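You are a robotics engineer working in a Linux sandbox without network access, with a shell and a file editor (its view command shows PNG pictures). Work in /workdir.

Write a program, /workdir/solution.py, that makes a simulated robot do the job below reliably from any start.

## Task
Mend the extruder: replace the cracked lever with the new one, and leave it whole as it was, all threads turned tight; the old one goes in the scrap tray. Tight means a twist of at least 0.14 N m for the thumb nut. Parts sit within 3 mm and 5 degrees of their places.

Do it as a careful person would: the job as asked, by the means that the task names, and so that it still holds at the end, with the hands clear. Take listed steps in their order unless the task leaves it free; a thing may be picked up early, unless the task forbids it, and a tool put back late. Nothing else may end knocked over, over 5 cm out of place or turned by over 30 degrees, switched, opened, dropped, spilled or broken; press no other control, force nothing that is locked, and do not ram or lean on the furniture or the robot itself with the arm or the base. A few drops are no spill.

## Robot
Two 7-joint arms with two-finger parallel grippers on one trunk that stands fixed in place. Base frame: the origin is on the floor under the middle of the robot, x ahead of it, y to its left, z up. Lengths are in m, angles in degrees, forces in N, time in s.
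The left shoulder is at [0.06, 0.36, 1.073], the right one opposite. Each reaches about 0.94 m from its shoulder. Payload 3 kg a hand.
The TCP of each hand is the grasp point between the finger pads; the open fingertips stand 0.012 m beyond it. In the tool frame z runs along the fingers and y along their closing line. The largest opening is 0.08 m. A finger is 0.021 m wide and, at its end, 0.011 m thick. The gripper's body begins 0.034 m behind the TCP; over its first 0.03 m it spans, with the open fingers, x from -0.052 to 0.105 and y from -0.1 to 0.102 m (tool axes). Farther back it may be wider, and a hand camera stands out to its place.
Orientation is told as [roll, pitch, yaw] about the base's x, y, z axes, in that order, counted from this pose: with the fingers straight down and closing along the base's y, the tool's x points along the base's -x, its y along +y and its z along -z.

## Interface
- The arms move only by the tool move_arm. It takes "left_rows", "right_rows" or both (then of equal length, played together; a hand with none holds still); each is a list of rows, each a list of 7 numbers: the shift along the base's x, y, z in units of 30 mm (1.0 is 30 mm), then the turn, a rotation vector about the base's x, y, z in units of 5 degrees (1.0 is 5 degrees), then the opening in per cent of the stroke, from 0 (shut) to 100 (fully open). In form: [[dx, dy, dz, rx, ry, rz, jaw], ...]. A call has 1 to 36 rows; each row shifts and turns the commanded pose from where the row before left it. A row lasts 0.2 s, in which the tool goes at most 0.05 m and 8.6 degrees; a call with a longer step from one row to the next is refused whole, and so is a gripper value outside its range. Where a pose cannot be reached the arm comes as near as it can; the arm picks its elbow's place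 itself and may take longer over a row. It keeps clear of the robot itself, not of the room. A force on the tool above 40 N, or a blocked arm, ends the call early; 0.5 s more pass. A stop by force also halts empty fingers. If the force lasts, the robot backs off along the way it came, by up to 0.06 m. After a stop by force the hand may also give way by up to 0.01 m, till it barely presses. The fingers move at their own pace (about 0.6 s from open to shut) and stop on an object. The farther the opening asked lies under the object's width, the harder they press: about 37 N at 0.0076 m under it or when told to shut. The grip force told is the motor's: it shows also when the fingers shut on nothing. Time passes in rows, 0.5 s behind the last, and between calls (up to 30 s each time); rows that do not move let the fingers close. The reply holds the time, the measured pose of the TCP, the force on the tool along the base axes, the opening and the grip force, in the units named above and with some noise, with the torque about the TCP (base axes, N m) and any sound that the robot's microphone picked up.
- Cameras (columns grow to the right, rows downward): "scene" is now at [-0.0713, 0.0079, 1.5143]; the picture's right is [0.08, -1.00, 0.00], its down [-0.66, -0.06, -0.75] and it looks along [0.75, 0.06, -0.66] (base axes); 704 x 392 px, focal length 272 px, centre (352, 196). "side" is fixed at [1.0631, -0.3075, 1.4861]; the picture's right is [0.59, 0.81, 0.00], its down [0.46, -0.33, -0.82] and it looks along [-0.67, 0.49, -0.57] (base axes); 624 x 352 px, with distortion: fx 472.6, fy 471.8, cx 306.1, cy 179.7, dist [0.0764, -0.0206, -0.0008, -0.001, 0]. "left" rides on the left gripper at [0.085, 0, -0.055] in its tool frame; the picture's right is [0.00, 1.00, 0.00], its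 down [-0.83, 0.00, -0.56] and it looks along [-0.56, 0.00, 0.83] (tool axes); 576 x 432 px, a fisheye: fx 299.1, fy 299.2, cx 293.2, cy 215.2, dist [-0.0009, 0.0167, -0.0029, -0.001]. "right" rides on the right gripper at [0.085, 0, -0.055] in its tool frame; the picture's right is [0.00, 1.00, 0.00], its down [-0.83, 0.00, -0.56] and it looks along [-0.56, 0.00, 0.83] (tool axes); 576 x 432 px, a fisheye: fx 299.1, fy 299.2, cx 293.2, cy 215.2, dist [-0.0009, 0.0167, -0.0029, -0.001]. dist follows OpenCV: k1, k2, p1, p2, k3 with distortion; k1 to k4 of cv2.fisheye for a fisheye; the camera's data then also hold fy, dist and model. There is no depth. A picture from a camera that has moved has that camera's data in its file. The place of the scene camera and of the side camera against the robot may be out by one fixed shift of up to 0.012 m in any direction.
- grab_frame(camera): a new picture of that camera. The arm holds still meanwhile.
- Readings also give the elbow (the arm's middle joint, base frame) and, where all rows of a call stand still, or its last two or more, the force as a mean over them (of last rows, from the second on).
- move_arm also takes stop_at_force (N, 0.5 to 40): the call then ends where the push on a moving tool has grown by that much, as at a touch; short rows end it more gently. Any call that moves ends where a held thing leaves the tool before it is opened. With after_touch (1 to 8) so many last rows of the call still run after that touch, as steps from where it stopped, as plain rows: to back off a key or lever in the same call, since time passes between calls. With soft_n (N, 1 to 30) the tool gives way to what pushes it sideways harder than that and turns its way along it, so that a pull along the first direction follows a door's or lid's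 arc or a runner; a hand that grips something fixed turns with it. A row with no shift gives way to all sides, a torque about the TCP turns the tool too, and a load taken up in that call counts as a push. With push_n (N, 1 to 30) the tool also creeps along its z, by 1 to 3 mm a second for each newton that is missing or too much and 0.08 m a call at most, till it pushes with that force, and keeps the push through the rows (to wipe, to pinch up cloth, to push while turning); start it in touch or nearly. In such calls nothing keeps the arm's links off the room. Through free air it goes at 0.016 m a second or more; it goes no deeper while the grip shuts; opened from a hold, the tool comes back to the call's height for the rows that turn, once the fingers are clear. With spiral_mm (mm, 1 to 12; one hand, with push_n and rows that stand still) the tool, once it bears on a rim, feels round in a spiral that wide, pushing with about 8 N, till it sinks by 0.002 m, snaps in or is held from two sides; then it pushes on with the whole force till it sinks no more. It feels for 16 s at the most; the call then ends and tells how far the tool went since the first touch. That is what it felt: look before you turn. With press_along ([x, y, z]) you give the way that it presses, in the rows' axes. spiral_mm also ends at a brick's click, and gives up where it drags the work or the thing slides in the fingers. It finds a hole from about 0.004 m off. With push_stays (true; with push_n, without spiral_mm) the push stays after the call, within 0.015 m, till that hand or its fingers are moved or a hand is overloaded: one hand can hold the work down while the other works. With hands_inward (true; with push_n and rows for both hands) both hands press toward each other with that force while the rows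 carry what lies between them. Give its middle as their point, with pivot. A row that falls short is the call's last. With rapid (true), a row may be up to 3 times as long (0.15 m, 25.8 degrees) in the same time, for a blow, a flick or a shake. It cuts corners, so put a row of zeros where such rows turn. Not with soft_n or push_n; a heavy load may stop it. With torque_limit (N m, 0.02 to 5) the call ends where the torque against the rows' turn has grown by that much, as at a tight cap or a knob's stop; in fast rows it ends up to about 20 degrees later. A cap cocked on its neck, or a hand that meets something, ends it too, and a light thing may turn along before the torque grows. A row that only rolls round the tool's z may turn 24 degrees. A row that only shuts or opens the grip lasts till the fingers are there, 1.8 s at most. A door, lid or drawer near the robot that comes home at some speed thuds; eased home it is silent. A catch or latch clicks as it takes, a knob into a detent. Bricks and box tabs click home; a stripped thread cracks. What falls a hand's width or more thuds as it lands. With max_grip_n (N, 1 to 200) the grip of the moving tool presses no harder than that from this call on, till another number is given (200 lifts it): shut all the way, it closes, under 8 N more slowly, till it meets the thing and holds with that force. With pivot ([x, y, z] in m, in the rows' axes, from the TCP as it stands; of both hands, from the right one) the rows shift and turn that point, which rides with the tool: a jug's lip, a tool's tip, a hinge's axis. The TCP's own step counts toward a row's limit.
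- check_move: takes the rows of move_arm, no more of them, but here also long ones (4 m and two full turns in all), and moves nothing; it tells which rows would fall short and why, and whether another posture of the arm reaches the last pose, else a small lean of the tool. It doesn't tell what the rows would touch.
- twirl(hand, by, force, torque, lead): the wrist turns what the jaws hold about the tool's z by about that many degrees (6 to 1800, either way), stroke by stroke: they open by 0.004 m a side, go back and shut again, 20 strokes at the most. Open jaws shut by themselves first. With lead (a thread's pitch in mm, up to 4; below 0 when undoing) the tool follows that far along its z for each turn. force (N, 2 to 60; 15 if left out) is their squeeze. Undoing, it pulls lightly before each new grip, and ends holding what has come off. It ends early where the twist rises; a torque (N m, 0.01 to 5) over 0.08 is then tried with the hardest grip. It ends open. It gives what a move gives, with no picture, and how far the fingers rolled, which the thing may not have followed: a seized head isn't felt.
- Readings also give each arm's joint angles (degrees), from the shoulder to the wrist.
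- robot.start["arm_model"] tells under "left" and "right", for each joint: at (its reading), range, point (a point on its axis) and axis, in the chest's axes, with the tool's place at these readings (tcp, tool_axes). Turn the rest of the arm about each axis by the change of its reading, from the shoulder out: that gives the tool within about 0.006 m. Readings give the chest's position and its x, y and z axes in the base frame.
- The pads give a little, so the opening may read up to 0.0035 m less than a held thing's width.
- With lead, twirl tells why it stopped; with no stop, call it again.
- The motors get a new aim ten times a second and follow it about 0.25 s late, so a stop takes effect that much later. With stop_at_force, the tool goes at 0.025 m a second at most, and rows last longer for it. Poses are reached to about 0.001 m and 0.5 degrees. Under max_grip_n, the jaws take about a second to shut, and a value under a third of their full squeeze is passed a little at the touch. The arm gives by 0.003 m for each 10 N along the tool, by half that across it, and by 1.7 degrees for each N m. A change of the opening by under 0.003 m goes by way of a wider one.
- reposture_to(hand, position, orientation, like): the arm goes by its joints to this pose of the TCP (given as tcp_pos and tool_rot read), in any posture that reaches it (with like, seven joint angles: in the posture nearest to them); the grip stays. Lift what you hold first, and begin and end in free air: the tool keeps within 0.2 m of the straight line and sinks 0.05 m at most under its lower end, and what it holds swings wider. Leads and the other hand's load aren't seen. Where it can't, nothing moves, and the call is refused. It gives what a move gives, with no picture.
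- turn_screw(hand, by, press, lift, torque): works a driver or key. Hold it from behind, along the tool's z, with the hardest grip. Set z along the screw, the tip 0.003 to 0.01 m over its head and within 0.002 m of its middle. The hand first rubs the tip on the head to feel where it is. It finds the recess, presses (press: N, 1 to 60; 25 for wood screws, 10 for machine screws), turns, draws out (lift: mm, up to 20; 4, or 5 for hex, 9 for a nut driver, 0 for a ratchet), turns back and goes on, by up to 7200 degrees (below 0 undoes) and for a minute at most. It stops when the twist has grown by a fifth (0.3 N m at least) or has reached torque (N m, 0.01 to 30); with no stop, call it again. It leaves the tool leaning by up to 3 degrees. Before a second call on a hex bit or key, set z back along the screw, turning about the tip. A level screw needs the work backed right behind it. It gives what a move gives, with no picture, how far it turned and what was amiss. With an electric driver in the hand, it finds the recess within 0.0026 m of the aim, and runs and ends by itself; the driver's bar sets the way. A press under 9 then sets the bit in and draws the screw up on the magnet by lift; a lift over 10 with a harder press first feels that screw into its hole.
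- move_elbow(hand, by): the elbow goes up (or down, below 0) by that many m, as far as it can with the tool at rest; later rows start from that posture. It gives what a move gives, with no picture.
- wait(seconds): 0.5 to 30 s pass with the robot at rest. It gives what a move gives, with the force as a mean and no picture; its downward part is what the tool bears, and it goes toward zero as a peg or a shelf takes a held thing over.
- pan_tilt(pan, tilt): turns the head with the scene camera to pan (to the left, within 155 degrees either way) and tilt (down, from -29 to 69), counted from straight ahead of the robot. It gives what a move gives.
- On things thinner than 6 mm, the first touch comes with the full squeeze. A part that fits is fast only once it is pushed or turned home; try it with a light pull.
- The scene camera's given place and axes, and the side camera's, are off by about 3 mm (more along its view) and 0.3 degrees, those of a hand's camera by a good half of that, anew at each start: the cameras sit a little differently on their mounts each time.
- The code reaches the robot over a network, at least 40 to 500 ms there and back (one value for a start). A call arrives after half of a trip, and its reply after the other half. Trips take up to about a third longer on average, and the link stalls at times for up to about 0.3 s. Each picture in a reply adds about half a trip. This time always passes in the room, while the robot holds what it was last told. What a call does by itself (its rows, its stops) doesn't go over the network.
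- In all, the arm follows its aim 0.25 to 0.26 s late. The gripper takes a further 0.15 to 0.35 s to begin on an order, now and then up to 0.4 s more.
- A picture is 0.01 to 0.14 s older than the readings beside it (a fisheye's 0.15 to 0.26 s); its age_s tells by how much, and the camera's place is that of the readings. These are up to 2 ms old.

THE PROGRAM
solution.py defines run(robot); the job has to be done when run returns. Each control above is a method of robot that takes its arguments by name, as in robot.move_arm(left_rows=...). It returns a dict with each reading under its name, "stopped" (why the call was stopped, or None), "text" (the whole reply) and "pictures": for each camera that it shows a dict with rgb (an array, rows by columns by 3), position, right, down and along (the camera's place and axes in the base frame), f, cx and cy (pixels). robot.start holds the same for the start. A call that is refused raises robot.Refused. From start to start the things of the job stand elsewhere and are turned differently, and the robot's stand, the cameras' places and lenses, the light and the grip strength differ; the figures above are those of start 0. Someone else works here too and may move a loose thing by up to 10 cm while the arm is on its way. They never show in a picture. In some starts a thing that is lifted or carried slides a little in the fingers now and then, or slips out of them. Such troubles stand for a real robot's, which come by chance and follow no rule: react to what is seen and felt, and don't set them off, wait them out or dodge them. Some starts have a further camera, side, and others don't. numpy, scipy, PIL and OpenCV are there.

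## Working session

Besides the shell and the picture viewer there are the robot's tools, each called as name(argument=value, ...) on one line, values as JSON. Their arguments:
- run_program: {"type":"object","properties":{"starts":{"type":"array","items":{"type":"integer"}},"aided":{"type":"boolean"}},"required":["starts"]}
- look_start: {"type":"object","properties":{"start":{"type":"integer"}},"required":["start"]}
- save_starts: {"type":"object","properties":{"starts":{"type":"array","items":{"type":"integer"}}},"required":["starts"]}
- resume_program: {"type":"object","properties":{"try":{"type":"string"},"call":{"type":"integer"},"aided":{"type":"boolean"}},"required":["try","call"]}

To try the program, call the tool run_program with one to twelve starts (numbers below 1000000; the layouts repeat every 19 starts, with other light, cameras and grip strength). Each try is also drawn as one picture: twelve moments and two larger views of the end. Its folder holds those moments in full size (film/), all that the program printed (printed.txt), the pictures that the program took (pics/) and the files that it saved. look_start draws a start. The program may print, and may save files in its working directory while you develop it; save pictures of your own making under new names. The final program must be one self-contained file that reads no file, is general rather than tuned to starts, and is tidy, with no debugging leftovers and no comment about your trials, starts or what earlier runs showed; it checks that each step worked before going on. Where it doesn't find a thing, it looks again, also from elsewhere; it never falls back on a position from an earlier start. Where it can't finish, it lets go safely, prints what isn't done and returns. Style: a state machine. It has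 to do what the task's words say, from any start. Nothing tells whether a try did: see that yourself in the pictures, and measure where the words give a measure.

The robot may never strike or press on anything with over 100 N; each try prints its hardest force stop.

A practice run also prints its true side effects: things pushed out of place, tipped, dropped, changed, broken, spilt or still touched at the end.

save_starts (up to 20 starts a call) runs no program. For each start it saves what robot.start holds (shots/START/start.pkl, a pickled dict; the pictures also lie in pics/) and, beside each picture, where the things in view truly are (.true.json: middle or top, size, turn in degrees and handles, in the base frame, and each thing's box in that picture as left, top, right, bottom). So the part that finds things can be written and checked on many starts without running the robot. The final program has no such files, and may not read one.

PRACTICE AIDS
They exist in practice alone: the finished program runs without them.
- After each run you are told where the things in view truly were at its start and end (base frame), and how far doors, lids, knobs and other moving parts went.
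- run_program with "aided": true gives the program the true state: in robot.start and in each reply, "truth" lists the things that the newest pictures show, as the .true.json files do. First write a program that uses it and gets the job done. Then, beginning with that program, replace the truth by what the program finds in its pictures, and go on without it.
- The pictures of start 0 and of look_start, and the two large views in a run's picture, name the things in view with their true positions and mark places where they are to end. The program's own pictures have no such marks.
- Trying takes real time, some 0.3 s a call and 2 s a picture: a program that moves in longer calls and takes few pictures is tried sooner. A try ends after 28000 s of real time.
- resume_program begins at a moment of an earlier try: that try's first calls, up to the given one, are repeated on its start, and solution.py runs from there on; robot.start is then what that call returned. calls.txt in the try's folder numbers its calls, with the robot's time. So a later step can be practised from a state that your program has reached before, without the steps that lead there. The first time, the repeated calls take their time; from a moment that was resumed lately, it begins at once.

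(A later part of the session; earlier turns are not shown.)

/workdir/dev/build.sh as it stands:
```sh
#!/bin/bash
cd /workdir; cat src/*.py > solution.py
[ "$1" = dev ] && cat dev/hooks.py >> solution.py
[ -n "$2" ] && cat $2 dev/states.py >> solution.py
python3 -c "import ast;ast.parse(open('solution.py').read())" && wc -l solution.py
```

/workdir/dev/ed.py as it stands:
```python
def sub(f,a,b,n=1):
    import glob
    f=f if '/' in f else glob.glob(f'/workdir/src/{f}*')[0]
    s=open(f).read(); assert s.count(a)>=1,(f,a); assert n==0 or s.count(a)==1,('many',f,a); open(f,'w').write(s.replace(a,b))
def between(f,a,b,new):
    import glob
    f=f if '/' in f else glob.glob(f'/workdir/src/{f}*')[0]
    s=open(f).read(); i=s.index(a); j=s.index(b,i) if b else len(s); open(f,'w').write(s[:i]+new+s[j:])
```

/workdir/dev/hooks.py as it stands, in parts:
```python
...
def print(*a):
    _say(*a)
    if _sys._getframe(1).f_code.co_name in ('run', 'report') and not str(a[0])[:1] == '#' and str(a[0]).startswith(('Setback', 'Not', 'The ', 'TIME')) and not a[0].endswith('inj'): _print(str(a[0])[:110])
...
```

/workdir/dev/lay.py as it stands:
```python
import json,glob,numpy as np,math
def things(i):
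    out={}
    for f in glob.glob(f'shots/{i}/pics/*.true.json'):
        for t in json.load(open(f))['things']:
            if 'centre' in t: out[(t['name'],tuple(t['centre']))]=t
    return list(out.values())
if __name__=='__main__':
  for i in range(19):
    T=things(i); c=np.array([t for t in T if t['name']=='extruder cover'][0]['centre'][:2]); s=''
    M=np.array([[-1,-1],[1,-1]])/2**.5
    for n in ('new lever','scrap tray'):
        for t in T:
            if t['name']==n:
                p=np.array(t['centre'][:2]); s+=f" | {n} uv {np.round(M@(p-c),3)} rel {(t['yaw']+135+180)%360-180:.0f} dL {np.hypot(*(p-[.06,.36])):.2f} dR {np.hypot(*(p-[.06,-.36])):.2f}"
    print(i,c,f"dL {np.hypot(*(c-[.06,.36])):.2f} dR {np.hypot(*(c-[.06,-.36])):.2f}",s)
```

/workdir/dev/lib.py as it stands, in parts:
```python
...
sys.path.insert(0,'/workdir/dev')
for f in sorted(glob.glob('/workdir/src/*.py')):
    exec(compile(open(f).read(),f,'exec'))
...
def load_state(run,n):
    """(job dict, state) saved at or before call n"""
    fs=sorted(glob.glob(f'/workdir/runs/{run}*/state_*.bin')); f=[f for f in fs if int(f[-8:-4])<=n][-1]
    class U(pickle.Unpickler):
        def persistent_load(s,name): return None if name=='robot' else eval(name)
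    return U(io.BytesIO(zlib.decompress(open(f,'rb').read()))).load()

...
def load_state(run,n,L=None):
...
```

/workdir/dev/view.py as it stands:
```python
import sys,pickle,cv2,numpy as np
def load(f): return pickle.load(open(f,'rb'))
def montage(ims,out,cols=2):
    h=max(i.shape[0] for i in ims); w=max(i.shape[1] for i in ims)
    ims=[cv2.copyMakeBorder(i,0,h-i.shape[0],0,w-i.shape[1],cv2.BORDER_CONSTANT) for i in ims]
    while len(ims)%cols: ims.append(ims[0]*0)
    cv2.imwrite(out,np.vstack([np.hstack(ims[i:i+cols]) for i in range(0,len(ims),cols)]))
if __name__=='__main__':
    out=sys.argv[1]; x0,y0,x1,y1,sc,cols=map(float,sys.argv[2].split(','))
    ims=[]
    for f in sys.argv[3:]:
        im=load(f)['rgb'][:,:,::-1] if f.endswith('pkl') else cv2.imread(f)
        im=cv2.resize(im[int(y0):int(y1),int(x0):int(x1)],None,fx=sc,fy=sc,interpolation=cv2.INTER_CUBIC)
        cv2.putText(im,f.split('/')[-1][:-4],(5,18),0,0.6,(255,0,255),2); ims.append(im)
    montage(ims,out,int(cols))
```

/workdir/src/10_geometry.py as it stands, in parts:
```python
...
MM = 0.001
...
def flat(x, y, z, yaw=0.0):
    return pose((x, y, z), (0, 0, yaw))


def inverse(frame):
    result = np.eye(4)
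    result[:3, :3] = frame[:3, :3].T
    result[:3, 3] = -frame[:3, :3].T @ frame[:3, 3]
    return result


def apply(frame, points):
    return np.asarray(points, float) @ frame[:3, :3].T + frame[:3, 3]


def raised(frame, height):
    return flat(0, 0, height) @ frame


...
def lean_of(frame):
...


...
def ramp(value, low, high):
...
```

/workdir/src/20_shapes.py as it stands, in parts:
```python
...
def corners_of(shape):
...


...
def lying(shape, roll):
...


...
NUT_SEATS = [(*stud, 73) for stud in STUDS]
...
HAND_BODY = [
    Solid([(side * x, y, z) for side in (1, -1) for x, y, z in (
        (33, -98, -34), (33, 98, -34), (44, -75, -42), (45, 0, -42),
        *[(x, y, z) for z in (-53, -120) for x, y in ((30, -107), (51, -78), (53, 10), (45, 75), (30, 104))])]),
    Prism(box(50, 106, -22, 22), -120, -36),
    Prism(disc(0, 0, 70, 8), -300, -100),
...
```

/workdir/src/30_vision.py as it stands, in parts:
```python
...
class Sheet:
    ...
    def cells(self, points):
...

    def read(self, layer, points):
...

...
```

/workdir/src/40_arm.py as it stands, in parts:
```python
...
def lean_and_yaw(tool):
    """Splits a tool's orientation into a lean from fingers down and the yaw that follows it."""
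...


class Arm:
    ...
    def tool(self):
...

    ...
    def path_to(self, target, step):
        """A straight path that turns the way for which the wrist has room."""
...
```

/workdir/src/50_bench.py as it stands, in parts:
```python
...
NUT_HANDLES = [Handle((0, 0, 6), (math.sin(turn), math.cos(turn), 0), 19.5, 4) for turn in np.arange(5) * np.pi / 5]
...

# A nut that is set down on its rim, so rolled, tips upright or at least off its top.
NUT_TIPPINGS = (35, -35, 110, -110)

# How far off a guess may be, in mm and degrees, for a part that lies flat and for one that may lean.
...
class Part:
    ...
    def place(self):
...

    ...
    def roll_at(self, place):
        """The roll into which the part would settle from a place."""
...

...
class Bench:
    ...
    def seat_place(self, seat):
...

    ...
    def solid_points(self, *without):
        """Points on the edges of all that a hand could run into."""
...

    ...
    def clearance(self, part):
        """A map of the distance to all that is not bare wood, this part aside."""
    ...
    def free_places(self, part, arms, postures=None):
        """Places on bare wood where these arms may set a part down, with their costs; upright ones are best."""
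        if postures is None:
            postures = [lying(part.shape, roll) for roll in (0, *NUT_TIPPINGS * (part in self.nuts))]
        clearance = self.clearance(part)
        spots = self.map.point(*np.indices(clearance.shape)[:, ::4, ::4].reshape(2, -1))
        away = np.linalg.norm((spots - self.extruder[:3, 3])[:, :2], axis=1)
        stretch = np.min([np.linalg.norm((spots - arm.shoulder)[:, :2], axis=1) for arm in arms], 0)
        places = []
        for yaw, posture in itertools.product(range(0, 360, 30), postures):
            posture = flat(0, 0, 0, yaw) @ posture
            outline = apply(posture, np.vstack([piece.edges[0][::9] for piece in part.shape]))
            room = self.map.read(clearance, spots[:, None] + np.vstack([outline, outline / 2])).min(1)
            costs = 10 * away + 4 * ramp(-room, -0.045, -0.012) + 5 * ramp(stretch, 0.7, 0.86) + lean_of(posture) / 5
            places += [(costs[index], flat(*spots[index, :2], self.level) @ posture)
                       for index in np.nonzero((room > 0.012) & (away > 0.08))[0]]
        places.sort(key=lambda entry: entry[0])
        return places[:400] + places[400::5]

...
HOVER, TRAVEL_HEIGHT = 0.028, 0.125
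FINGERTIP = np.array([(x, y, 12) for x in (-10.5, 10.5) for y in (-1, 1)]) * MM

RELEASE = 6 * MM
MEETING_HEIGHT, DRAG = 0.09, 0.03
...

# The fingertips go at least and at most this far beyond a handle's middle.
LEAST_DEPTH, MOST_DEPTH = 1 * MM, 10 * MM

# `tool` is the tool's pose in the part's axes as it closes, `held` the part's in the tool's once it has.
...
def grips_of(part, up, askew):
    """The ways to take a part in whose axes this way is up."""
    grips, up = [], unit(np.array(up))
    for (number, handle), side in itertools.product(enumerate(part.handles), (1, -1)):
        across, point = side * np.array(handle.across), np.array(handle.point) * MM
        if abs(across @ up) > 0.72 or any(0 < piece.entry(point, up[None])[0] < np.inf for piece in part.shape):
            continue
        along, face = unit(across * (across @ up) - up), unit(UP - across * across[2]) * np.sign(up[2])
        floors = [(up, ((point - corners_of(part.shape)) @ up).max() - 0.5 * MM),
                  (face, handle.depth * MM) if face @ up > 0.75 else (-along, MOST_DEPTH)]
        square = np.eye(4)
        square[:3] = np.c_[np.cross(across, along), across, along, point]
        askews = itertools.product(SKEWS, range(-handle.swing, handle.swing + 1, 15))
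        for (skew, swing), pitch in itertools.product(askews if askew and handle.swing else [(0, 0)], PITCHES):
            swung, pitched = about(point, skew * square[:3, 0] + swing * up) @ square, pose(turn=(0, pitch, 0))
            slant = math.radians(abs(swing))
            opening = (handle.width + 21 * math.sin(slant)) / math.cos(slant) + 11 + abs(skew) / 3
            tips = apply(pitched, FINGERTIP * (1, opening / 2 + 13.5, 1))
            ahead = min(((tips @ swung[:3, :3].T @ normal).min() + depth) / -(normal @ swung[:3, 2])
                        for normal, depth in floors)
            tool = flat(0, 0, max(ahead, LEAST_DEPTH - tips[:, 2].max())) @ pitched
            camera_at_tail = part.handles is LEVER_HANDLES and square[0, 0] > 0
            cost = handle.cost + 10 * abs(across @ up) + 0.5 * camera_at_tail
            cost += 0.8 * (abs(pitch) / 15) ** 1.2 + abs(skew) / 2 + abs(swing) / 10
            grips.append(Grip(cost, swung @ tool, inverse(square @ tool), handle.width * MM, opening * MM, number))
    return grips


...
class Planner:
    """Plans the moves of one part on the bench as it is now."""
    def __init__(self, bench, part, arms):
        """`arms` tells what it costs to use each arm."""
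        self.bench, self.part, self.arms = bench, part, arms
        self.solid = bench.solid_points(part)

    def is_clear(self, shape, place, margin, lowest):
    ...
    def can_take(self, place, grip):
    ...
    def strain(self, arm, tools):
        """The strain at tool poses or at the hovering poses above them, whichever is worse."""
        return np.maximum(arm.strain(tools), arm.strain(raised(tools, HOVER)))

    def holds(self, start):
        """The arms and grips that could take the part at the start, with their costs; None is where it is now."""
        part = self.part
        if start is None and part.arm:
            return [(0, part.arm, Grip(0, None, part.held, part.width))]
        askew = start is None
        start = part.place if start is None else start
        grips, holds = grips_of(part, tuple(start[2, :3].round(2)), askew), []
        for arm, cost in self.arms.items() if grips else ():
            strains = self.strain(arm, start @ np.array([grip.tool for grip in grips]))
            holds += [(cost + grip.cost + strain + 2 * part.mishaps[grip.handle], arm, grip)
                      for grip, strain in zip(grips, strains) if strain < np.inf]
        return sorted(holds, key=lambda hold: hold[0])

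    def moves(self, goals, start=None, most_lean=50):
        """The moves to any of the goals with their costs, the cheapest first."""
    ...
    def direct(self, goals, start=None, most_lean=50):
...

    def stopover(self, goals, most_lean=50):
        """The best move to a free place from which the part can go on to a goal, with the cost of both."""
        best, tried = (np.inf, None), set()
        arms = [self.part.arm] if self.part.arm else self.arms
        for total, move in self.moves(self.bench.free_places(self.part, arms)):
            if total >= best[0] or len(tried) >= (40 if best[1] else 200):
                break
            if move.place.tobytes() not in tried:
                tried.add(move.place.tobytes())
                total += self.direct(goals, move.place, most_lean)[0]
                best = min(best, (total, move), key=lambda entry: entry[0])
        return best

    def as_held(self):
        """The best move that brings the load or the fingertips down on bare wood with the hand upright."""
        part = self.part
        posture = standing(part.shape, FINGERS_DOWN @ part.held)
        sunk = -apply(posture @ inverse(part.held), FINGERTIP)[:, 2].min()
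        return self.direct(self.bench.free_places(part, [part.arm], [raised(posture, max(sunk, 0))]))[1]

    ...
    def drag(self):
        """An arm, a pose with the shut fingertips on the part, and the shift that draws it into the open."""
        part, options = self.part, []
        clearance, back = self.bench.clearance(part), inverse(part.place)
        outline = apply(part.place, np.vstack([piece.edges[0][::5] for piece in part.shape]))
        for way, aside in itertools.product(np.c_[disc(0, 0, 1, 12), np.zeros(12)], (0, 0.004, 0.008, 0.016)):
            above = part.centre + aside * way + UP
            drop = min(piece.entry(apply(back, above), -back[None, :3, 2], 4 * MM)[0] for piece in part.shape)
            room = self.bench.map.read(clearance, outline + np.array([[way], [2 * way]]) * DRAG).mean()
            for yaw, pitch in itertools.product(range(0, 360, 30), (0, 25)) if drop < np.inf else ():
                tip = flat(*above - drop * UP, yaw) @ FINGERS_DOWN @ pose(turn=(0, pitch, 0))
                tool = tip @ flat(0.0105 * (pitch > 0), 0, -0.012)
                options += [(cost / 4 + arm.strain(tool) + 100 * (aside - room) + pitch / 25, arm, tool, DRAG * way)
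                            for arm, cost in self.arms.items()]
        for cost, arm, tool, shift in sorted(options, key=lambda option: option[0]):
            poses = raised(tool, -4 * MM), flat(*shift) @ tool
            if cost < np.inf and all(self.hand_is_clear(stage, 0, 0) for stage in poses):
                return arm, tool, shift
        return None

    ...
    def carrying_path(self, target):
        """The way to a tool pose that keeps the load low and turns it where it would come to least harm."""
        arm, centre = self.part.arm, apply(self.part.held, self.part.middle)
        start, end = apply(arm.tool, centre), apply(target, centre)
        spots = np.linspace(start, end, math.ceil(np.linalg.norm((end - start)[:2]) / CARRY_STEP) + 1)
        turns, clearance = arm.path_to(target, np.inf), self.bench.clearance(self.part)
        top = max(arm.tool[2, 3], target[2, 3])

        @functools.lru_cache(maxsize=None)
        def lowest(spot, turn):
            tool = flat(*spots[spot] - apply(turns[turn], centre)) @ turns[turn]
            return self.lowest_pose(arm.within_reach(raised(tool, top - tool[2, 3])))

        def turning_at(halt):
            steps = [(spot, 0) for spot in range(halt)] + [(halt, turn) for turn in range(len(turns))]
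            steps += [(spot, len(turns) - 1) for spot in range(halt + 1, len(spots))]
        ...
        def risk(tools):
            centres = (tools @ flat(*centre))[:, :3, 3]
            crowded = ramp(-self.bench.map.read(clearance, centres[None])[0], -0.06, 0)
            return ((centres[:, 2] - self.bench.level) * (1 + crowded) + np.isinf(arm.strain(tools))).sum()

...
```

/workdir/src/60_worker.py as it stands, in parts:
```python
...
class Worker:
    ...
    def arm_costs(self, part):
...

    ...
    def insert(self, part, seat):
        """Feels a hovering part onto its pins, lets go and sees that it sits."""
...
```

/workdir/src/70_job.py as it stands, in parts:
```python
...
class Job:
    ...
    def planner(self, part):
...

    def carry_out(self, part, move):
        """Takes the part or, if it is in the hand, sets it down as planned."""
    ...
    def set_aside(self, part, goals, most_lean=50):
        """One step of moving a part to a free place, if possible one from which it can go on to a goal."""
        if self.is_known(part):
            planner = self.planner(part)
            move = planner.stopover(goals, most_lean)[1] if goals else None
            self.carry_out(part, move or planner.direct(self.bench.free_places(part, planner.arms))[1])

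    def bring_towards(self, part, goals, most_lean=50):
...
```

View /workdir/v/a.png

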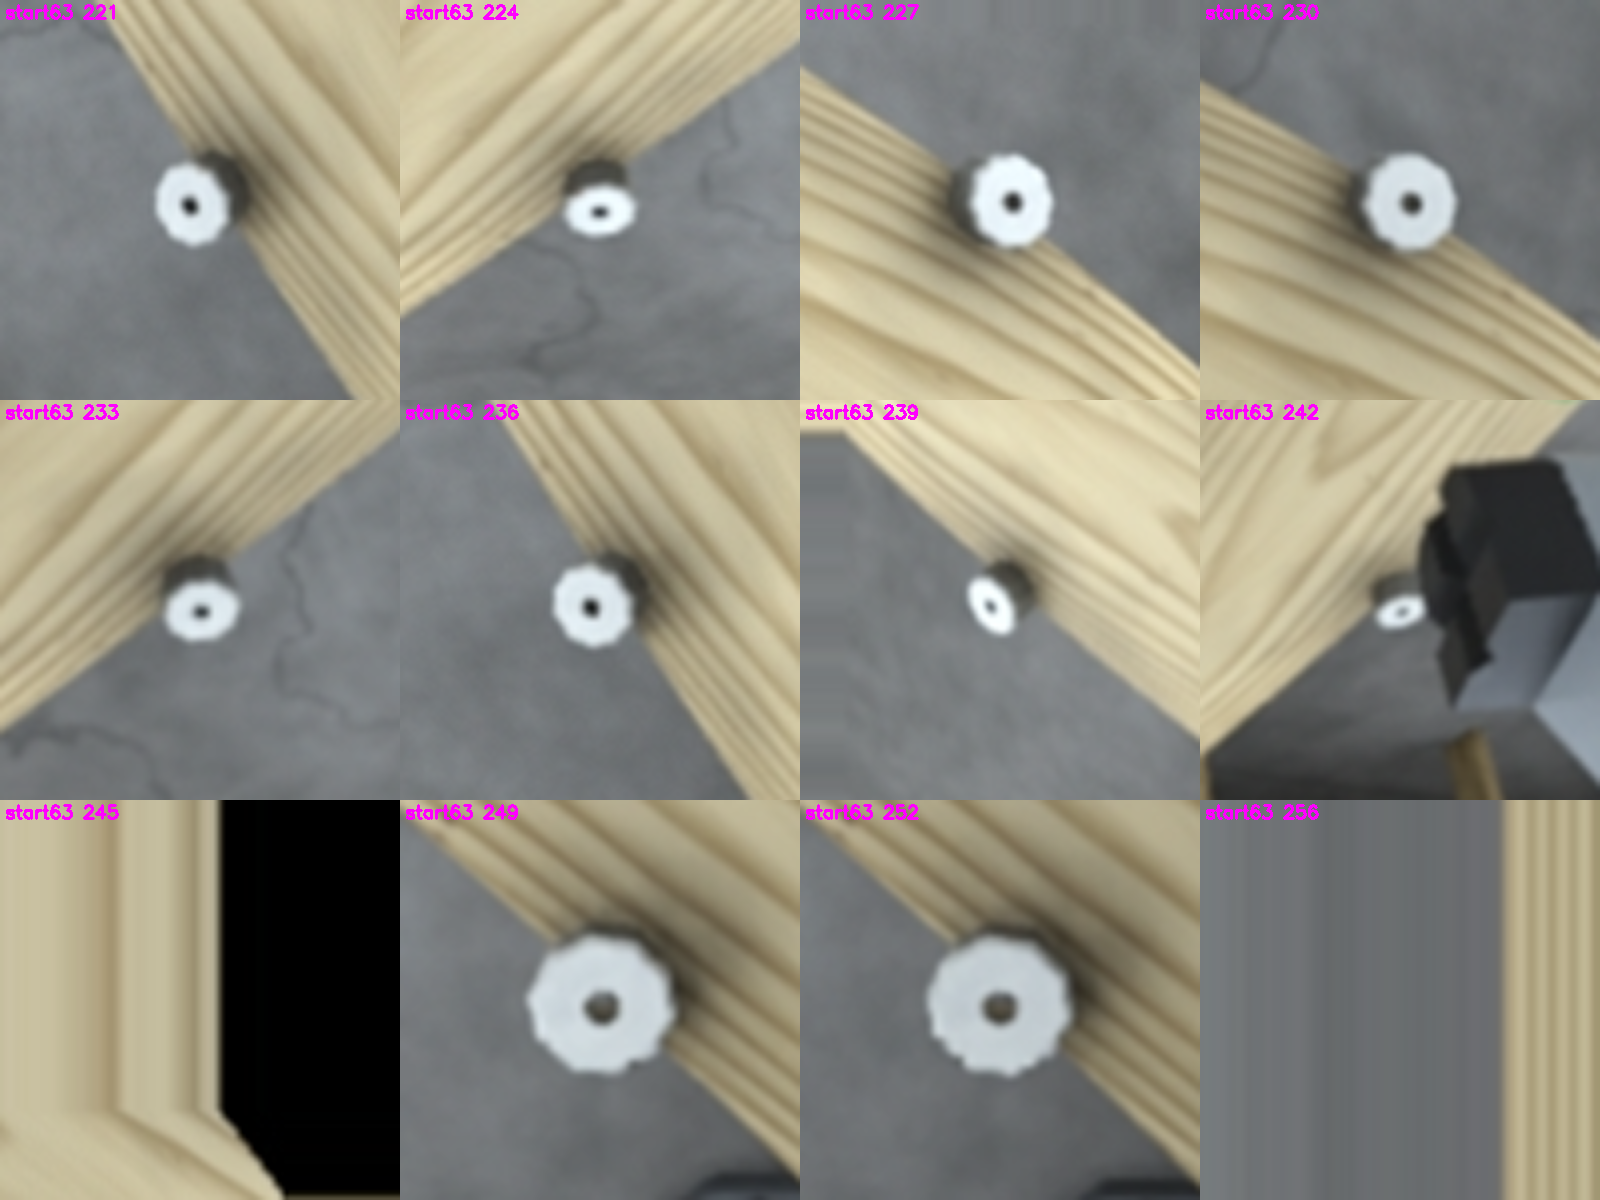

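```bash
cd /workdir; cp -r src src_bak_ctx7a; cat dev/t8.py; python3 - <<'E'
exec(open('dev/ed.py').read())
sub('50','''# A nut that is set down on its rim, so rolled, tips upright or at least off its top.
NUT_TIPPINGS = (35, -35, 110, -110)
''','''# A nut that is set down on its rim, so rolled, tips upright, or from its top onto its side.
TIPPING_UPRIGHT, TIPPING_OVER = (30, -30, 42, -42), (100, -100, 112, -112)
''')
sub('50','''        """Places on bare wood where these arms may set a part down, with their costs; upright ones are best."""
        if postures is None:
            postures = [lying(part.shape, roll) for roll in (0, *NUT_TIPPINGS * (part in self.nuts))]
''','''        """Places on bare wood where these arms may set a part down, upright or in these postures, with costs."""
''')
sub('50','''range(0, 360, 30), postures):''','''range(0, 360, 30), postures or [lying(part.shape, 0)]):''')
sub('50','''+ 5 * ramp(stretch, 0.7, 0.86) + lean_of(posture) / 5''','''+ 5 * ramp(stretch, 0.7, 0.86) + lean_of(posture) / 10''')
sub('50','''# The fingertips go at least and at most this far beyond a handle's middle.
LEAST_DEPTH, MOST_DEPTH = 1 * MM, 10 * MM
''','''# The fingertips go at least this far beyond a handle's middle.
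LEAST_DEPTH = 1 * MM

# Things that are not part of the job may be this high.
CLUTTER_HEIGHT = 0.04
''')
sub('50','''else (-along, MOST_DEPTH)]''','''else (-along, 1.5 * handle.depth * MM)]''')
sub('50','''        self.solid = bench.solid_points(part)
''','''        self.solid, self.clearance = bench.solid_points(part), bench.clearance(part)
''')
sub('50','''        """The strain at tool poses or at the hovering poses above them, whichever is worse."""
        return np.maximum(arm.strain(tools), arm.strain(raised(tools, HOVER)))
''','''        """How awkward tool poses and those above them are, and how low the hand's body hangs over other things."""
        body = BODY_POINTS @ tools[:, :3, :3].transpose(0, 2, 1) + tools[:, None, :3, 3]
        low = ramp(self.bench.level + CLUTTER_HEIGHT - body[..., 2], 0, 0.02)
        risk = (low * (self.bench.map.read(self.clearance, body) < 0.012)).max(1)
        return np.maximum(arm.strain(tools), arm.strain(raised(tools, HOVER))) + 3 * risk
''')
sub('50','''FINGERTIP = np.array([(x, y, 12) for x in (-10.5, 10.5) for y in (-1, 1)]) * MM
''','''FINGERTIP = np.array([(x, y, 12) for x in (-10.5, 10.5) for y in (-1, 1)]) * MM
BODY_POINTS = corners_of(HAND_BODY[:2])
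''')
sub('50','''    def as_held(self):''','''    def tipping(self):
        """The best move that sets a nut down on its rim, so that it comes to lie better than it does."""
        part, arms = self.part, [self.part.arm] if self.part.arm else self.arms
        rolls = {0: (), 180: TIPPING_OVER}.get(part.roll_at(part.place), TIPPING_UPRIGHT)
        postures = [lying(part.shape, roll) for roll in rolls if part in self.bench.nuts]
        return self.direct(self.bench.free_places(part, arms, postures))[1] if postures else None

    def as_held(self):''')
sub('50','''        clearance, back = self.bench.clearance(part), inverse(part.place)
''','''        back = inverse(part.place)
''')
sub('50','''room = self.bench.map.read(clearance, outline + np''','''room = self.bench.map.read(self.clearance, outline + np''')
sub('50','''        turns, clearance = arm.path_to(target, np.inf), self.bench.clearance(self.part)
        top = max(arm.tool[2, 3], target[2, 3])
''','''        turns, top = arm.path_to(target, np.inf), max(arm.tool[2, 3], target[2, 3])
''')
sub('50','''ramp(-self.bench.map.read(clearance, centres''','''ramp(-self.bench.map.read(self.clearance, centres''')
sub('70','''            self.carry_out(part, move or planner.direct(self.bench.free_places(part, planner.arms))[1])
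''','''            move = move or planner.direct(self.bench.free_places(part, planner.arms))[1]
            self.carry_out(part, move or planner.tipping())
''')
E
python3 - <<'E'
import sys; sys.path.insert(0,'/workdir/dev')
exec(open('/workdir/dev/lib.py').read())
import time
ims=[]
for run,n in (('025_start44',148),('025_start63',179)):
    d,s=load_state(run,n); b=d['bench']; c=b.clearance(b.nuts[0])
    im=np.dstack([np.clip(c*4000,0,255),np.clip(c*4000,0,255),(c==0)*200]).astype(np.uint8)
    im=cv2.resize(im,None,fx=4,fy=4,interpolation=cv2.INTER_NEAREST)
    cv2.circle(im,tuple((b.map.cells(np.array([.727,-.118,0]))*4).astype(int).tolist()),6,(0,255,0),-1); ims.append(im[::-1].copy())
montage(ims,'v/a.png',2)
for run,n in (('025_start44',140),('025_start44',148),('025_start44',168),('025_start44',178),('025_start63',171),('025_start63',179),('025_start64',160),('025_start64',200),('025_start64',260)):
    d,s=load_state(run,n); b=d['bench']; w=d['worker']; part=d['part']; part.handles=NUT_HANDLES
    P=Planner(b,part,w.arm_costs(part)); t=time.time(); goals=[(0, b.seat_place(NUT_SEATS[0]) @ flat(0, 0, 0.02, yaw)) for yaw in range(0, 360, 36)]
    a=P.stopover(goals,10); t1=time.time()-t
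    m=P.tipping(); T=m and m.place@inverse(m.grip.held)
    print(run,n,bool(part.arm),round(lean_of(part.place)),a[0],'%.1f'%t1,m and (m.arm.side,(inverse(m.grip.held)[:3,3]*1000).round(1),lean_and_yaw(T)[0].round(),round(lean_of(m.place)),(apply(inverse(b.extruder)@m.place,part.middle)*1000).round()),'%.1fs'%(time.time()-t))
E
```

```text
exec(open('dev/lib.py').read())
import time
from lay import things
class R: pass
def setup(i):
    s=pickle.load(open(f'shots/{i}/start.pkl','rb')); r=R(); r.start=s; T={t['name']:t for t in things(i)}
    c=T['extruder cover']['centre']; b=Bench(flat(c[0],c[1],0.9,-135))
    t=T['new lever']; b.new_lever.lies_at(flat(*t['centre'][:2],0.9,t['yaw'])@lying(NEW_LEVER,0))
    t=T.get('scrap tray',{'centre':[0.617,-0.061],'yaw':-132}); b.tray.lies_at(flat(*t['centre'][:2],0.9,t['yaw']))
    rows,cols=np.indices(b.seen.shape); uv=apply(inverse(b.extruder),b.map.point(cols,rows))
    b.seen[:]=1; b.showed["wood"][:]=(uv[...,1]>-0.11)&(uv[...,1]<0.17)&(uv[...,0]<0.2)
    return b,[Arm(r,'left'),Arm(r,'right')]
def show(b,c,m):
    if m is None: return 'NONE'
    t=inverse(m.grip.held) if m.grip.tool is None else m.grip.tool; l,y=lean_and_yaw(t); return f'{c:.1f} {m.arm.side} at {(t[:3,3]*1000).round(0)} lean {l.round(0)} yaw {y:.0f} -> {(apply(inverse(b.extruder),m.place[:3,3])*1000).round(0)[:2]} {wrap(yaw_of(m.place)+135):.0f}'
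if __name__=='__main__':
  for i in (map(int,sys.argv[1:]) if sys.argv[1:] else range(19)):
    b,arms=setup(i); t=time.time(); print('start',i)
    A={a:0 for a in arms}
    for p in (*b.nuts,b.cover):
        seat=b.seat_place(p.seat); goals=[(0,seat@flat(0,0,0,y)) for y in range(0,360,36 if p.period==36 else 360)]
        if p.period==36:
            p.arm=min(arms,key=lambda a:a.posture(seat@FINGERS_DOWN)[1]); p.held=inverse(flat(0,0,0.014)@FINGERS_DOWN); p.width=0.0195
        c,m=Planner(b,p,A).stopover(goals if p.period!=36 else [(0,raised(g,0.02)) for _,g in goals]); print('   ',p.name,show(b,c,m),f'{time.time()-t:.1f}s')
        if m: p.lies_at(m.place)
    for p,goals in ((b.old_lever,b.places_in_tray()),(b.new_lever,[(0,b.seat_place(LEVER_SEAT))])):
        P=Planner(b,p,A); c,m=P.direct(goals); print('   ',p.name,show(b,c,m),f'{time.time()-t:.1f}s')
        if c>4: c2,m2=P.stopover(goals); print('      via',show(b,c2,m2),f'{time.time()-t:.1f}s')
        p.lies_at(goals[0][1])
025_start44 140 False 180 inf 1.4 ('right', array([ 0. ,  0. , -5.1]), array([-0., 46.,  0.]), 112, array([-141.,    1.,   12.])) 5.0s
025_start44 148 True 180 inf 0.2 ('right', array([ 0. ,  0.5, -5.5]), array([ 0., 46.,  0.]), 112, array([-50., 114.,  12.])) 1.0s
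025_start44 168 False 90 inf 0.5 None 1.9s
025_start44 178 True 90 inf 0.2 None 0.8s
025_start63 171 False 90 inf 0.5 ('right', array([0. , 8.3, 6. ]), array([-0., 45.,  0.]), 30, array([-118.,   -2.,   10.])) 1.6s
025_start63 179 True 90 inf 0.1 ('right', array([0. , 4.6, 5.6]), array([-0., 33.,  0.]), 42, array([-140.,   -2.,   11.])) 0.7s
025_start64 160 True 90 inf 0.2 None 0.7s
025_start64 200 False 90 inf 0.5 None 2.7s
025_start64 260 True 90 inf 0.2 None 0.8s
```

View /workdir/v/a.png

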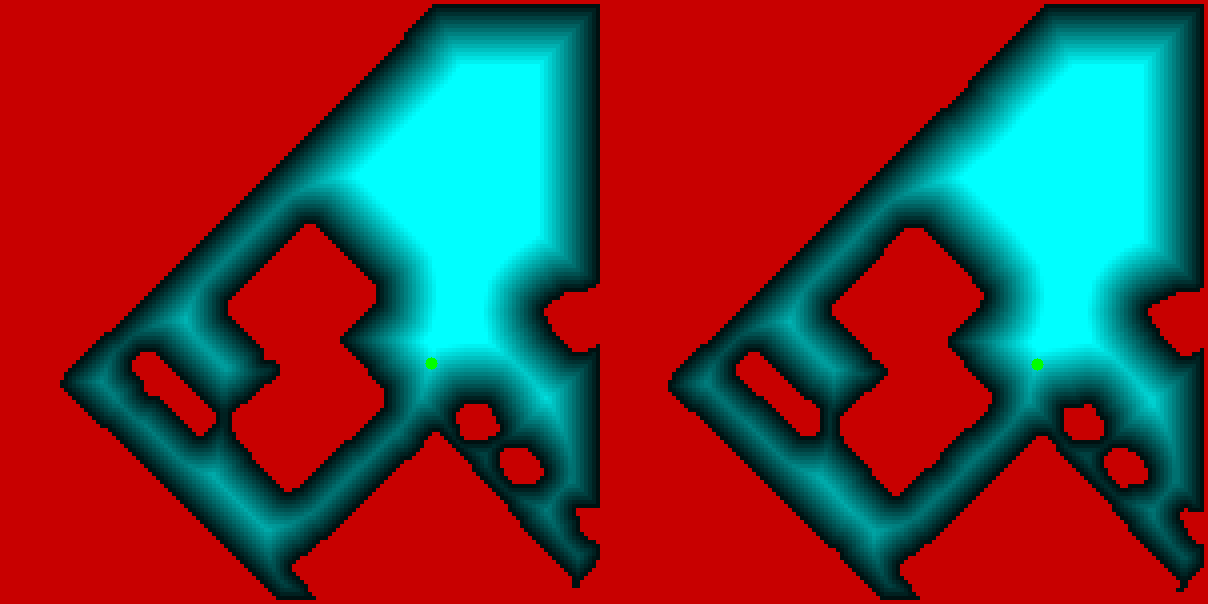

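```bash
cd /workdir; python3 - <<'E'
import sys; sys.path.insert(0,'/workdir/dev')
exec(open('/workdir/dev/lib.py').read())
for run,n in (('025_start44',168),('025_start64',200),('025_start63',171)):
    d,s=load_state(run,n); b=d['bench']; w=d['worker']; part=d['part']; part.handles=NUT_HANDLES
    P=Planner(b,part,w.arm_costs(part)); print(run,n,part.place.round(2)[:3])
    for c,arm,g in P.holds(None)[:14]:
        T=inverse(g.held); print('  ',round(c,1),arm.side,g.handle,(T[:3,3]*1000).round(1),T[:3,2].round(2),T[:3,0].round(2),P.can_take(part.place,g))
E
```

```text
025_start44 168 [[-0.87 -0.    0.5   0.64]
 [-0.5   0.   -0.87  0.07]
 [ 0.   -1.   -0.    0.91]]
   3.8 right 5 [ 0. -6.  6.] [0. 1. 0.] [0. 0. 1.] False
   4.0 left 5 [ 0. -6.  6.] [0. 1. 0.] [ 0.  0. -1.] False
   4.2 right 5 [ 0.  -7.3  6. ] [0.   0.99 0.14] [ 0.   -0.14  0.99] True
   4.4 right 5 [ 0.  -7.3  6. ] [ 0.    0.99 -0.14] [0.   0.14 0.99] False
   4.5 left 5 [ 0.  -7.3  6. ] [ 0.    0.99 -0.14] [ 0.   -0.14 -0.99] False
   4.6 left 5 [ 0.  -7.3  6. ] [0.   0.99 0.14] [ 0.    0.14 -0.99] False
   4.6 right 5 [ 0.  -8.3  6. ] [0.   0.97 0.26] [ 0.   -0.26  0.97] True
   4.7 left 3 [ -3.4 -10.5   6. ] [0.31 0.95 0.  ] [ 0.  0. -1.] True
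   5.0 left 5 [ 0.  -8.3  6. ] [ 0.    0.97 -0.26] [ 0.   -0.26 -0.97] False
   5.2 left 3 [ -3.8 -11.7   6. ] [ 0.31  0.94 -0.14] [-0.04 -0.13 -0.99] True
   5.4 right 5 [ 0.  -9.1  6. ] [0.   0.93 0.37] [ 0.   -0.37  0.93] True
   5.7 left 3 [ -4.1 -12.7   6. ] [ 0.3   0.92 -0.26] [-0.08 -0.25 -0.97] False
   5.8 left 5 [ 0.  -9.1  6. ] [ 0.    0.93 -0.37] [ 0.   -0.37 -0.93] False
   5.8 left 3 [ -3.8 -11.7   6. ] [0.31 0.94 0.14] [ 0.04  0.13 -0.99] True
025_start64 200 [[ 0.89  0.   -0.45  0.7 ]
 [-0.45  0.   -0.89  0.24]
 [-0.    1.    0.    0.91]]
   3.1 left 5 [0. 6. 6.] [ 0. -1.  0.] [ 0.  0. -1.] True
   3.5 left 5 [0.  7.3 6. ] [ 0.   -0.99 -0.14] [ 0.    0.14 -0.99] True
   3.5 left 5 [0.  7.3 6. ] [ 0.   -0.99  0.14] [ 0.   -0.14 -0.99] True
   3.9 left 5 [0.  8.3 6. ] [ 0.   -0.97 -0.26] [ 0.    0.26 -0.97] True
   3.9 left 3 [ 3.4 10.5  6. ] [-0.31 -0.95  0.  ] [ 0.  0. -1.] True
   4.0 left 5 [0. 6. 6.] [ 0. -1.  0.] [0. 0. 1.] False
   4.0 left 5 [0.  8.3 6. ] [ 0.   -0.97  0.26] [ 0.   -0.26 -0.97] True
   4.0 left 5 [0.  7.3 6. ] [ 0.   -0.99  0.14] [0.   0.14 0.99] False
   4.2 left 5 [0.  8.3 6. ] [ 0.   -0.97  0.26] [0.   0.26 0.97] True
   4.3 left 3 [ 3.8 11.7  6. ] [-0.31 -0.94 -0.14] [ 0.04  0.13 -0.99] True
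   4.3 left 3 [ 3.8 11.7  6. ] [-0.31 -0.94  0.14] [-0.04 -0.13 -0.99] True
   4.6 left 5 [0.  9.1 6. ] [ 0.   -0.93 -0.37] [ 0.    0.37 -0.93] True
   4.7 left 3 [ 4.1 12.7  6. ] [-0.3  -0.92 -0.26] [ 0.08  0.25 -0.97] True
   4.8 left 5 [0.  9.1 6. ] [ 0.   -0.93  0.37] [ 0.   -0.37 -0.93] True
025_start63 171 [[ 0.52 -0.    0.85  0.7 ]
 [ 0.85  0.   -0.52 -0.1 ]
 [-0.    1.    0.    0.91]]
   3.3 right 5 [0. 6. 6.] [ 0. -1.  0.] [0. 0. 1.] True
   3.3 right 5 [0. 6. 6.] [ 0. -1.  0.] [ 0.  0. -1.] False
   3.6 right 5 [0.  7.3 6. ] [ 0.   -0.99  0.14] [0.   0.14 0.99] True
   3.8 right 5 [0.  7.3 6. ] [ 0.   -0.99 -0.14] [ 0.    0.14 -0.99] False
   3.9 right 5 [0.  7.3 6. ] [ 0.   -0.99  0.14] [ 0.   -0.14 -0.99] False
   4.0 right 5 [0.  8.3 6. ] [ 0.   -0.97  0.26] [0.   0.26 0.97] True
   4.0 right 5 [0.  7.3 6. ] [ 0.   -0.99 -0.14] [ 0.   -0.14  0.99] True
   4.0 right 3 [ 3.4 10.5  6. ] [-0.31 -0.95  0.  ] [0. 0. 1.] True
   4.1 right 3 [ 3.4 10.5  6. ] [-0.31 -0.95  0.  ] [ 0.  0. -1.] False
   4.2 right 5 [0.  8.3 6. ] [ 0.   -0.97 -0.26] [ 0.    0.26 -0.97] False
   4.4 right 3 [ 3.8 11.7  6. ] [-0.31 -0.94  0.14] [0.04 0.13 0.99] True
   4.7 right 5 [0.  9.1 6. ] [ 0.   -0.93  0.37] [0.   0.37 0.93] False
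   4.7 right 3 [ 4.1 12.7  6. ] [-0.3  -0.92  0.26] [0.08 0.25 0.97] True
   4.8 right 5 [0.  9.1 6. ] [ 0.   -0.93 -0.37] [ 0.    0.37 -0.93] True
```

```bash
cd /workdir; python3 - <<'E'
exec(open('dev/ed.py').read())
sub('50','''    def stopover(self, goals, most_lean=50):''','''    def stopover(self, goals, most_lean=50, postures=None):''')
sub('50','''        arms = [self.part.arm] if self.part.arm else self.arms
        for total, move in self.moves(self.bench.free_places(self.part, arms)):''','''        for total, move in self.moves(self.free_places(postures)):''')
between('50','    def tipping(self):','    def as_held','''    def tipping(self):
        """The next move towards setting a nut down on its rim, so that it tips and lies better than it does."""
        shape, roll = self.part.shape, self.part.roll_at(self.part.place)
        if self.part not in self.bench.nuts or roll == 0:
            return None
        goals = self.free_places([lying(shape, each) for each in (TIPPING_OVER if roll == 180 else TIPPING_UPRIGHT)])
        return self.direct(goals)[1] or self.stopover(goals[::7], postures=[lying(shape, roll)])[1]

''')
sub('50','''        return self.direct(self.bench.free_places(part, [part.arm], [raised(posture, max(sunk, 0))]))[1]''','''        return self.direct(self.free_places([raised(posture, max(sunk, 0))]))[1]''')
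sub('50','''    def holds(self, start):''','''    def free_places(self, postures=None):
        return self.bench.free_places(self.part, [self.part.arm] if self.part.arm else self.arms, postures)

    def holds(self, start):''')
sub('70','''            move = move or planner.direct(self.bench.free_places(part, planner.arms))[1]
            self.carry_out(part, move or planner.tipping())
''','''            self.carry_out(part, move or planner.direct(planner.free_places())[1] or planner.tipping())
''')
E
python3 - <<'E'
import sys; sys.path.insert(0,'/workdir/dev')
exec(open('/workdir/dev/lib.py').read())
import time
for run,n in (('025_start44',168),('025_start44',178),('025_start44',305),('025_start44',330),('025_start64',133),('025_start64',160),('025_start64',200),('025_start64',260)):
    d,s=load_state(run,n); b=d['bench']; w=d['worker']; part=d['part']; part.handles=NUT_HANDLES
    P=Planner(b,part,w.arm_costs(part)); t=time.time()
    m=P.tipping(); T=m and m.place@inverse(m.grip.held)
    print(run,n,bool(part.arm),round(lean_of(part.place)),m and (m.arm.side,(inverse(m.grip.held)[:3,3]*1000).round(1),lean_and_yaw(T)[0].round(),round(lean_of(m.place)),(apply(inverse(b.extruder)@m.place,part.middle)*1000).round()),'%.1fs'%(time.time()-t))
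E
mkdir -p /tmp/a; (python3 dev/t8.py > /tmp/a/new.txt &) ; sed 's#/workdir/src/\*#/workdir/src_bak_ctx6a/*#' dev/lib.py > /tmp/a/lib.py; sed "s#dev/lib.py#/tmp/a/lib.py#; s#from lay#sys.path.insert(0,'dev')\nfrom lay#" dev/t8.py > /tmp/a/t8.py; python3 /tmp/a/t8.py > /tmp/a/old.txt; sleep 30; diff <(sed 's/ [0-9.]*s$//' /tmp/a/old.txt) <(sed 's/ [0-9.]*s$//' /tmp/a/new.txt) -U100 | grep "^[-+]\|start" | cut -c1-130
```

```text
025_start44 168 False 90 ('right', array([ 0. , -7.3,  6. ]), array([0., 8., 0.]), 90, array([-118.,  -44.,   10.])) 11.8s
025_start44 178 True 90 ('right', array([ 0. , -4.9,  6.3]), array([0., 8., 0.]), 90, array([-118.,  -44.,   10.])) 6.7s
025_start44 305 False 90 ('left', array([0., 6., 6.]), array([ 0., -0.,  0.]), 90, array([-118.,  -45.,   10.])) 13.1s
025_start44 330 False 90 ('left', array([0., 6., 6.]), array([ 0., -0.,  0.]), 90, array([-118.,  -45.,   10.])) 15.0s
025_start64 133 False 180 ('left', array([ 0. , -0. , -5.1]), array([ 0., 46.,  0.]), 112, array([-116.,   23.,   12.])) 1.0s
025_start64 160 True 90 ('left', array([ 0. , -3.5,  5.8]), array([-0., -0.,  0.]), 90, array([-116.,  -45.,   10.])) 10.9s
025_start64 200 False 90 ('left', array([0., 6., 6.]), array([ 0., -0.,  0.]), 90, array([-116.,  -45.,   10.])) 11.8s
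025_start64 260 True 90 ('left', array([ 0. , -1.8,  6. ]), array([-0., -0.,  0.]), 90, array([-116.,  -45.,   10.])) 8.4s
--- /dev/fd/63	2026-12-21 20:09:07.793318433 +0000
+++ /dev/fd/62	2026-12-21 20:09:07.793318433 +0000
 start 0
-    thumb nut 2.8 left at [ 0.  0. 14.] lean [0. 0. 0.] yaw 0 -> [ 96. -57.] 135
+    thumb nut 2.9 left at [ 0.  0. 14.] lean [0. 0. 0.] yaw 0 -> [ 96. -57.] 135
 start 1
-    new lever 0.6 left at [74.  0. 14.] lean [0. 8. 0.] yaw 0 -> [-20.  15.] 0
+    new lever 0.6 left at [72.  0. 14.] lean [0. 8. 0.] yaw 0 -> [-20.  15.] 0
 start 2
-    cover 6.2 right at [ 1. 14. 21.] lean [ 0. -8.  0.] yaw 180 -> [-130.   79.] -15
-    cracked lever 1.0 right at [74.  0. 14.] lean [ 0. -8.  0.] yaw 180 -> [ 61. 105.] -34
-    new lever 1.1 left at [71.  0. 14.] lean [ 0. -8.  0.] yaw 0 -> [-20.  15.] 0
+    cover 6.2 right at [ 0. 14. 21.] lean [ 0. -8.  0.] yaw 180 -> [-130.   79.] -15
+    cracked lever 1.4 right at [72.  0. 13.] lean [0. 0. 0.] yaw 180 -> [53. 92.] -22
+    new lever 1.8 left at [72.  0. 14.] lean [ 0. -8.  0.] yaw 0 -> [-20.  15.] 0
 start 3
 start 4
-    new lever 3.9 left at [74.  1. 14.] lean [0. 8. 0.] yaw 30 -> [-20.  15.] 0
+    new lever 3.9 left at [72.  0. 14.] lean [0. 8. 0.] yaw 30 -> [-20.  15.] 0
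 start 5
-    thumb nut 2.5 left at [ 0.  0. 14.] lean [0. 0. 0.] yaw 0 -> [119. -57.] 105
+    thumb nut 2.7 left at [ 0.  0. 14.] lean [0. 0. 0.] yaw 0 -> [119. -57.] 105
-    cover 9.4 left at [ 3. 14. 22.] lean [ 0. 15.  0.] yaw 0 -> [-153.  -34.] -15
+    cover 9.6 left at [ 0. 14. 23.] lean [ 0. 22.  0.] yaw 0 -> [-153.  -34.] -15
-      via 12.5 left at [ 4.  0. 16.] lean [ 0. 22.  0.] yaw 0 -> [166. -35.] 165
+      via 14.5 left at [ 0.  0. 16.] lean [ 0. 22.  0.] yaw 0 -> [166. -35.] 165
 start 6
 start 7
 start 8
-    thumb nut 1.7 left at [ 0.  0. 14.] lean [0. 0. 0.] yaw 0 -> [119. -57.] 105
-    thumb nut 1.7 left at [ 0.  0. 14.] lean [0. 0. 0.] yaw 0 -> [-119.  -45.] 45
+    thumb nut 1.8 left at [ 0.  0. 14.] lean [0. 0. 0.] yaw 0 -> [-119.  -45.] 45
+    thumb nut 1.8 left at [ 0.  0. 14.] lean [0. 0. 0.] yaw 0 -> [119. -57.] 105
-      via 5.3 right at [39.  0. 13.] lean [0. 0. 0.] yaw 0 -> [145.  -8.] -75
+      via 5.3 left at [39.  0. 13.] lean [0. 0. 0.] yaw 0 -> [172. -71.] 105
 start 9
-    new lever 9.3 left at [57. -5. 21.] lean [ 10. -17.   0.] yaw 29 -> [-20.  15.] 0
-      via 7.7 left at [35. -1. 16.] lean [  0. -22.   0.] yaw 15 -> [152. -70.] 75
+    new lever 15.0 right at [73. -2. 20.] lean [-10.  32.   0.] yaw -153 -> [-20.  15.] 0
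+      via 9.1 right at [ 0.  0. 14.] lean [-0.  8.  0.] yaw 180 -> [152. -70.] 75
 start 10
-    thumb nut 1.9 left at [ 0.  0. 14.] lean [0. 0. 0.] yaw 0 -> [119. -57.] 105
-    thumb nut 2.0 left at [ 0.  0. 14.] lean [0. 0. 0.] yaw 0 -> [141.  11.] 45
+    thumb nut 1.9 left at [ 0.  0. 14.] lean [0. 0. 0.] yaw 0 -> [119. -34.] 135
+    thumb nut 3.1 left at [ 0.  0. 14.] lean [0. 0. 0.] yaw 0 -> [153.  23.] 45
-    new lever 1.2 left at [71.  0. 14.] lean [ 0. -8.  0.] yaw 0 -> [-20.  15.] 0
+    new lever 1.2 left at [72.  0. 14.] lean [ 0. -8.  0.] yaw 0 -> [-20.  15.] 0
 start 11
-    cover 3.6 left at [ 0. 14. 20.] lean [0. 0. 0.] yaw 0 -> [-232.  -23.] 75
+    cover 3.8 left at [ 0. 14. 20.] lean [0. 0. 0.] yaw 0 -> [-232.  -23.] 75
-    new lever 4.2 left at [76.  1. 16.] lean [-0. 22.  0.] yaw 15 -> [-20.  15.] 0
-      via 8.1 left at [76.  1. 16.] lean [-0. 22.  0.] yaw 15 -> [-201.   85.] -45
+    new lever 3.9 left at [72.  0. 16.] lean [-0. 22.  0.] yaw 15 -> [-20.  15.] 0
 start 12
 start 13
-    thumb nut 1.9 left at [ 0.  0. 14.] lean [0. 0. 0.] yaw 0 -> [119. -57.] 105
-    thumb nut 2.9 left at [ 0.  0. 14.] lean [0. 0. 0.] yaw 0 -> [153.   0.] 15
+    thumb nut 1.9 left at [ 0.  0. 14.] lean [0. 0. 0.] yaw 0 -> [119. -34.] 135
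+    thumb nut 3.4 left at [ 0.  0. 14.] lean [0. 0. 0.] yaw 0 -> [ 85. -68.] 135
-    new lever 1.5 left at [75.  0. 15.] lean [ 0. 15.  0.] yaw 0 -> [-20.  15.] 0
+    new lever 2.1 left at [78.  0. 15.] lean [ 0. 15.  0.] yaw 0 -> [-20.  15.] 0
 start 14
-    thumb nut 1.6 left at [ 0.  0. 14.] lean [0. 0. 0.] yaw 0 -> [119. -57.] 105
+    thumb nut 1.7 left at [ 0.  0. 14.] lean [0. 0. 0.] yaw 0 -> [119. -57.] 105
 start 15
 start 16
-    thumb nut 2.3 left at [ 0.  0. 14.] lean [0. 0. 0.] yaw 0 -> [-107.  -57.] 45
+    thumb nut 2.4 left at [ 0.  0. 14.] lean [0. 0. 0.] yaw 0 -> [-107.  -57.] 45
 start 17
-    new lever 4.9 right at [80.  1. 15.] lean [-0. 15.  0.] yaw 15 -> [-20.  15.] 0
-      via 5.3 right at [79.  0. 17.] lean [ 0. 30.  0.] yaw 0 -> [105. -17.] -45
+    new lever 4.9 right at [78.  0. 15.] lean [-0. 15.  0.] yaw 15 -> [-20.  15.] 0
+      via 6.4 right at [78.  0. 15.] lean [-0. 15.  0.] yaw 15 -> [105. -17.] -45
 start 18
-    thumb nut 1.7 left at [ 0.  0. 14.] lean [0. 0. 0.] yaw 0 -> [-164.  -45.] 75
-    cover 2.7 left at [ 0. 14. 20.] lean [0. 0. 0.] yaw 0 -> [-187.   45.] 45
+    thumb nut 1.8 left at [ 0.  0. 14.] lean [0. 0. 0.] yaw 0 -> [-40. 102.] -75
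+    cover 2.5 left at [ 0. 14. 20.] lean [0. 0. 0.] yaw 0 -> [-209.    0.] 75
-    new lever 1.5 left at [68.  0. 16.] lean [  0. -22.   0.] yaw 0 -> [-20.  15.] 0
+    new lever 3.1 right at [72.  0. 15.] lean [-0. 15.  0.] yaw -165 -> [-20.  15.] 0
```

```bash
cd /workdir; python3 - <<'E'
exec(open('dev/ed.py').read())
sub('50','''
# Things that are not part of the job may be this high.
CLUTTER_HEIGHT = 0.04
''','')
sub('50','''BODY_POINTS = corners_of(HAND_BODY[:2])
''','')
between('50','        """How awkward tool poses and those above','    def free_places(self, postures','''        """The strain at tool poses or at the hovering poses above them, whichever is worse."""
        return np.maximum(arm.strain(tools), arm.strain(raised(tools, HOVER)))

''')
E
dev/build.sh dev dev/gym_nut.py; cat dev/slip.py
```

```text
2181 solution.py

# ===== practice-only: lets go of the load now and then, to test the recovery =====
import random as _random
_RATE, _MOST = 0.4, 4
_job_init = Job.__init__
def _init(self, robot):
    global _JOB; _JOB = self; _job_init(self, robot); _random.seed(str(robot.start['left_tcp_pos']) + str(robot.start['pictures']['left']['rgb'].sum()))
Job.__init__ = _init
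_follow, _count = Arm.follow, [0]
def _slipping(self, poses, **options):
    part = _JOB.worker.load
    if _sys._getframe(1).f_code.co_name == 'carry' and _count[0] < _MOST and _random.random() < _RATE:
        _count[0] += 1
        high = [i for i, T in enumerate(poses) if (T @ part.held)[2, 3] > _JOB.bench.level + 0.05]
        k = _random.choice(high or [0]); poses = list(poses) + [poses[-1]] * 5
        if k > 30: self.play(poses[:k - 9]); poses = poses[k - 10:]; k = 10
        rows = [np.r_[(e - s)[:3, 3] / ROW_SHIFT, turn_between(s, e) / ROW_TURN, 0 if i < k - 1 else 100 * (part.width + 0.001) / STROKE].tolist() for i, (s, e) in enumerate(zip(poses[:k + 4], poses[1:k + 5]))]
        at = poses[k + 1] @ part.held; uv = apply(inverse(_JOB.bench.extruder) @ at, part.middle) * 1000
        _print(f'DROP #{self.robot.n + 1} {part.name} uv {uv.round()}'); _say(f'DROP {part.name} uv {uv.round()}')
        self.reply = self.robot.move_arm(**{self.side + '_rows': rows})
        self.shift(np.zeros(3))
        if not _JOB.worker.arm.holds(part.width): raise Setback('inj')
        raise Setback('injected, but still held')
    return _follow(self, poses, **options)
Arm.follow = _slipping
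MOST_SETBACKS = 6
_hunt = Worker.hunt
def _hunt_once(self, part):
    try: _hunt(self, part)
    except Setback as e:
        if 'nowhere' in str(e): _print('NOT FOUND', part.name); raise _Cap()
        raise
    uv = apply(inverse(self.bench.extruder) @ part.place, part.middle) * 1000
    _print(f'  found #{self.arm.robot.n} uv {uv.round()} lean {lean_of(part.place):.0f}', part.seat or '')
Worker.hunt = _hunt_once
```

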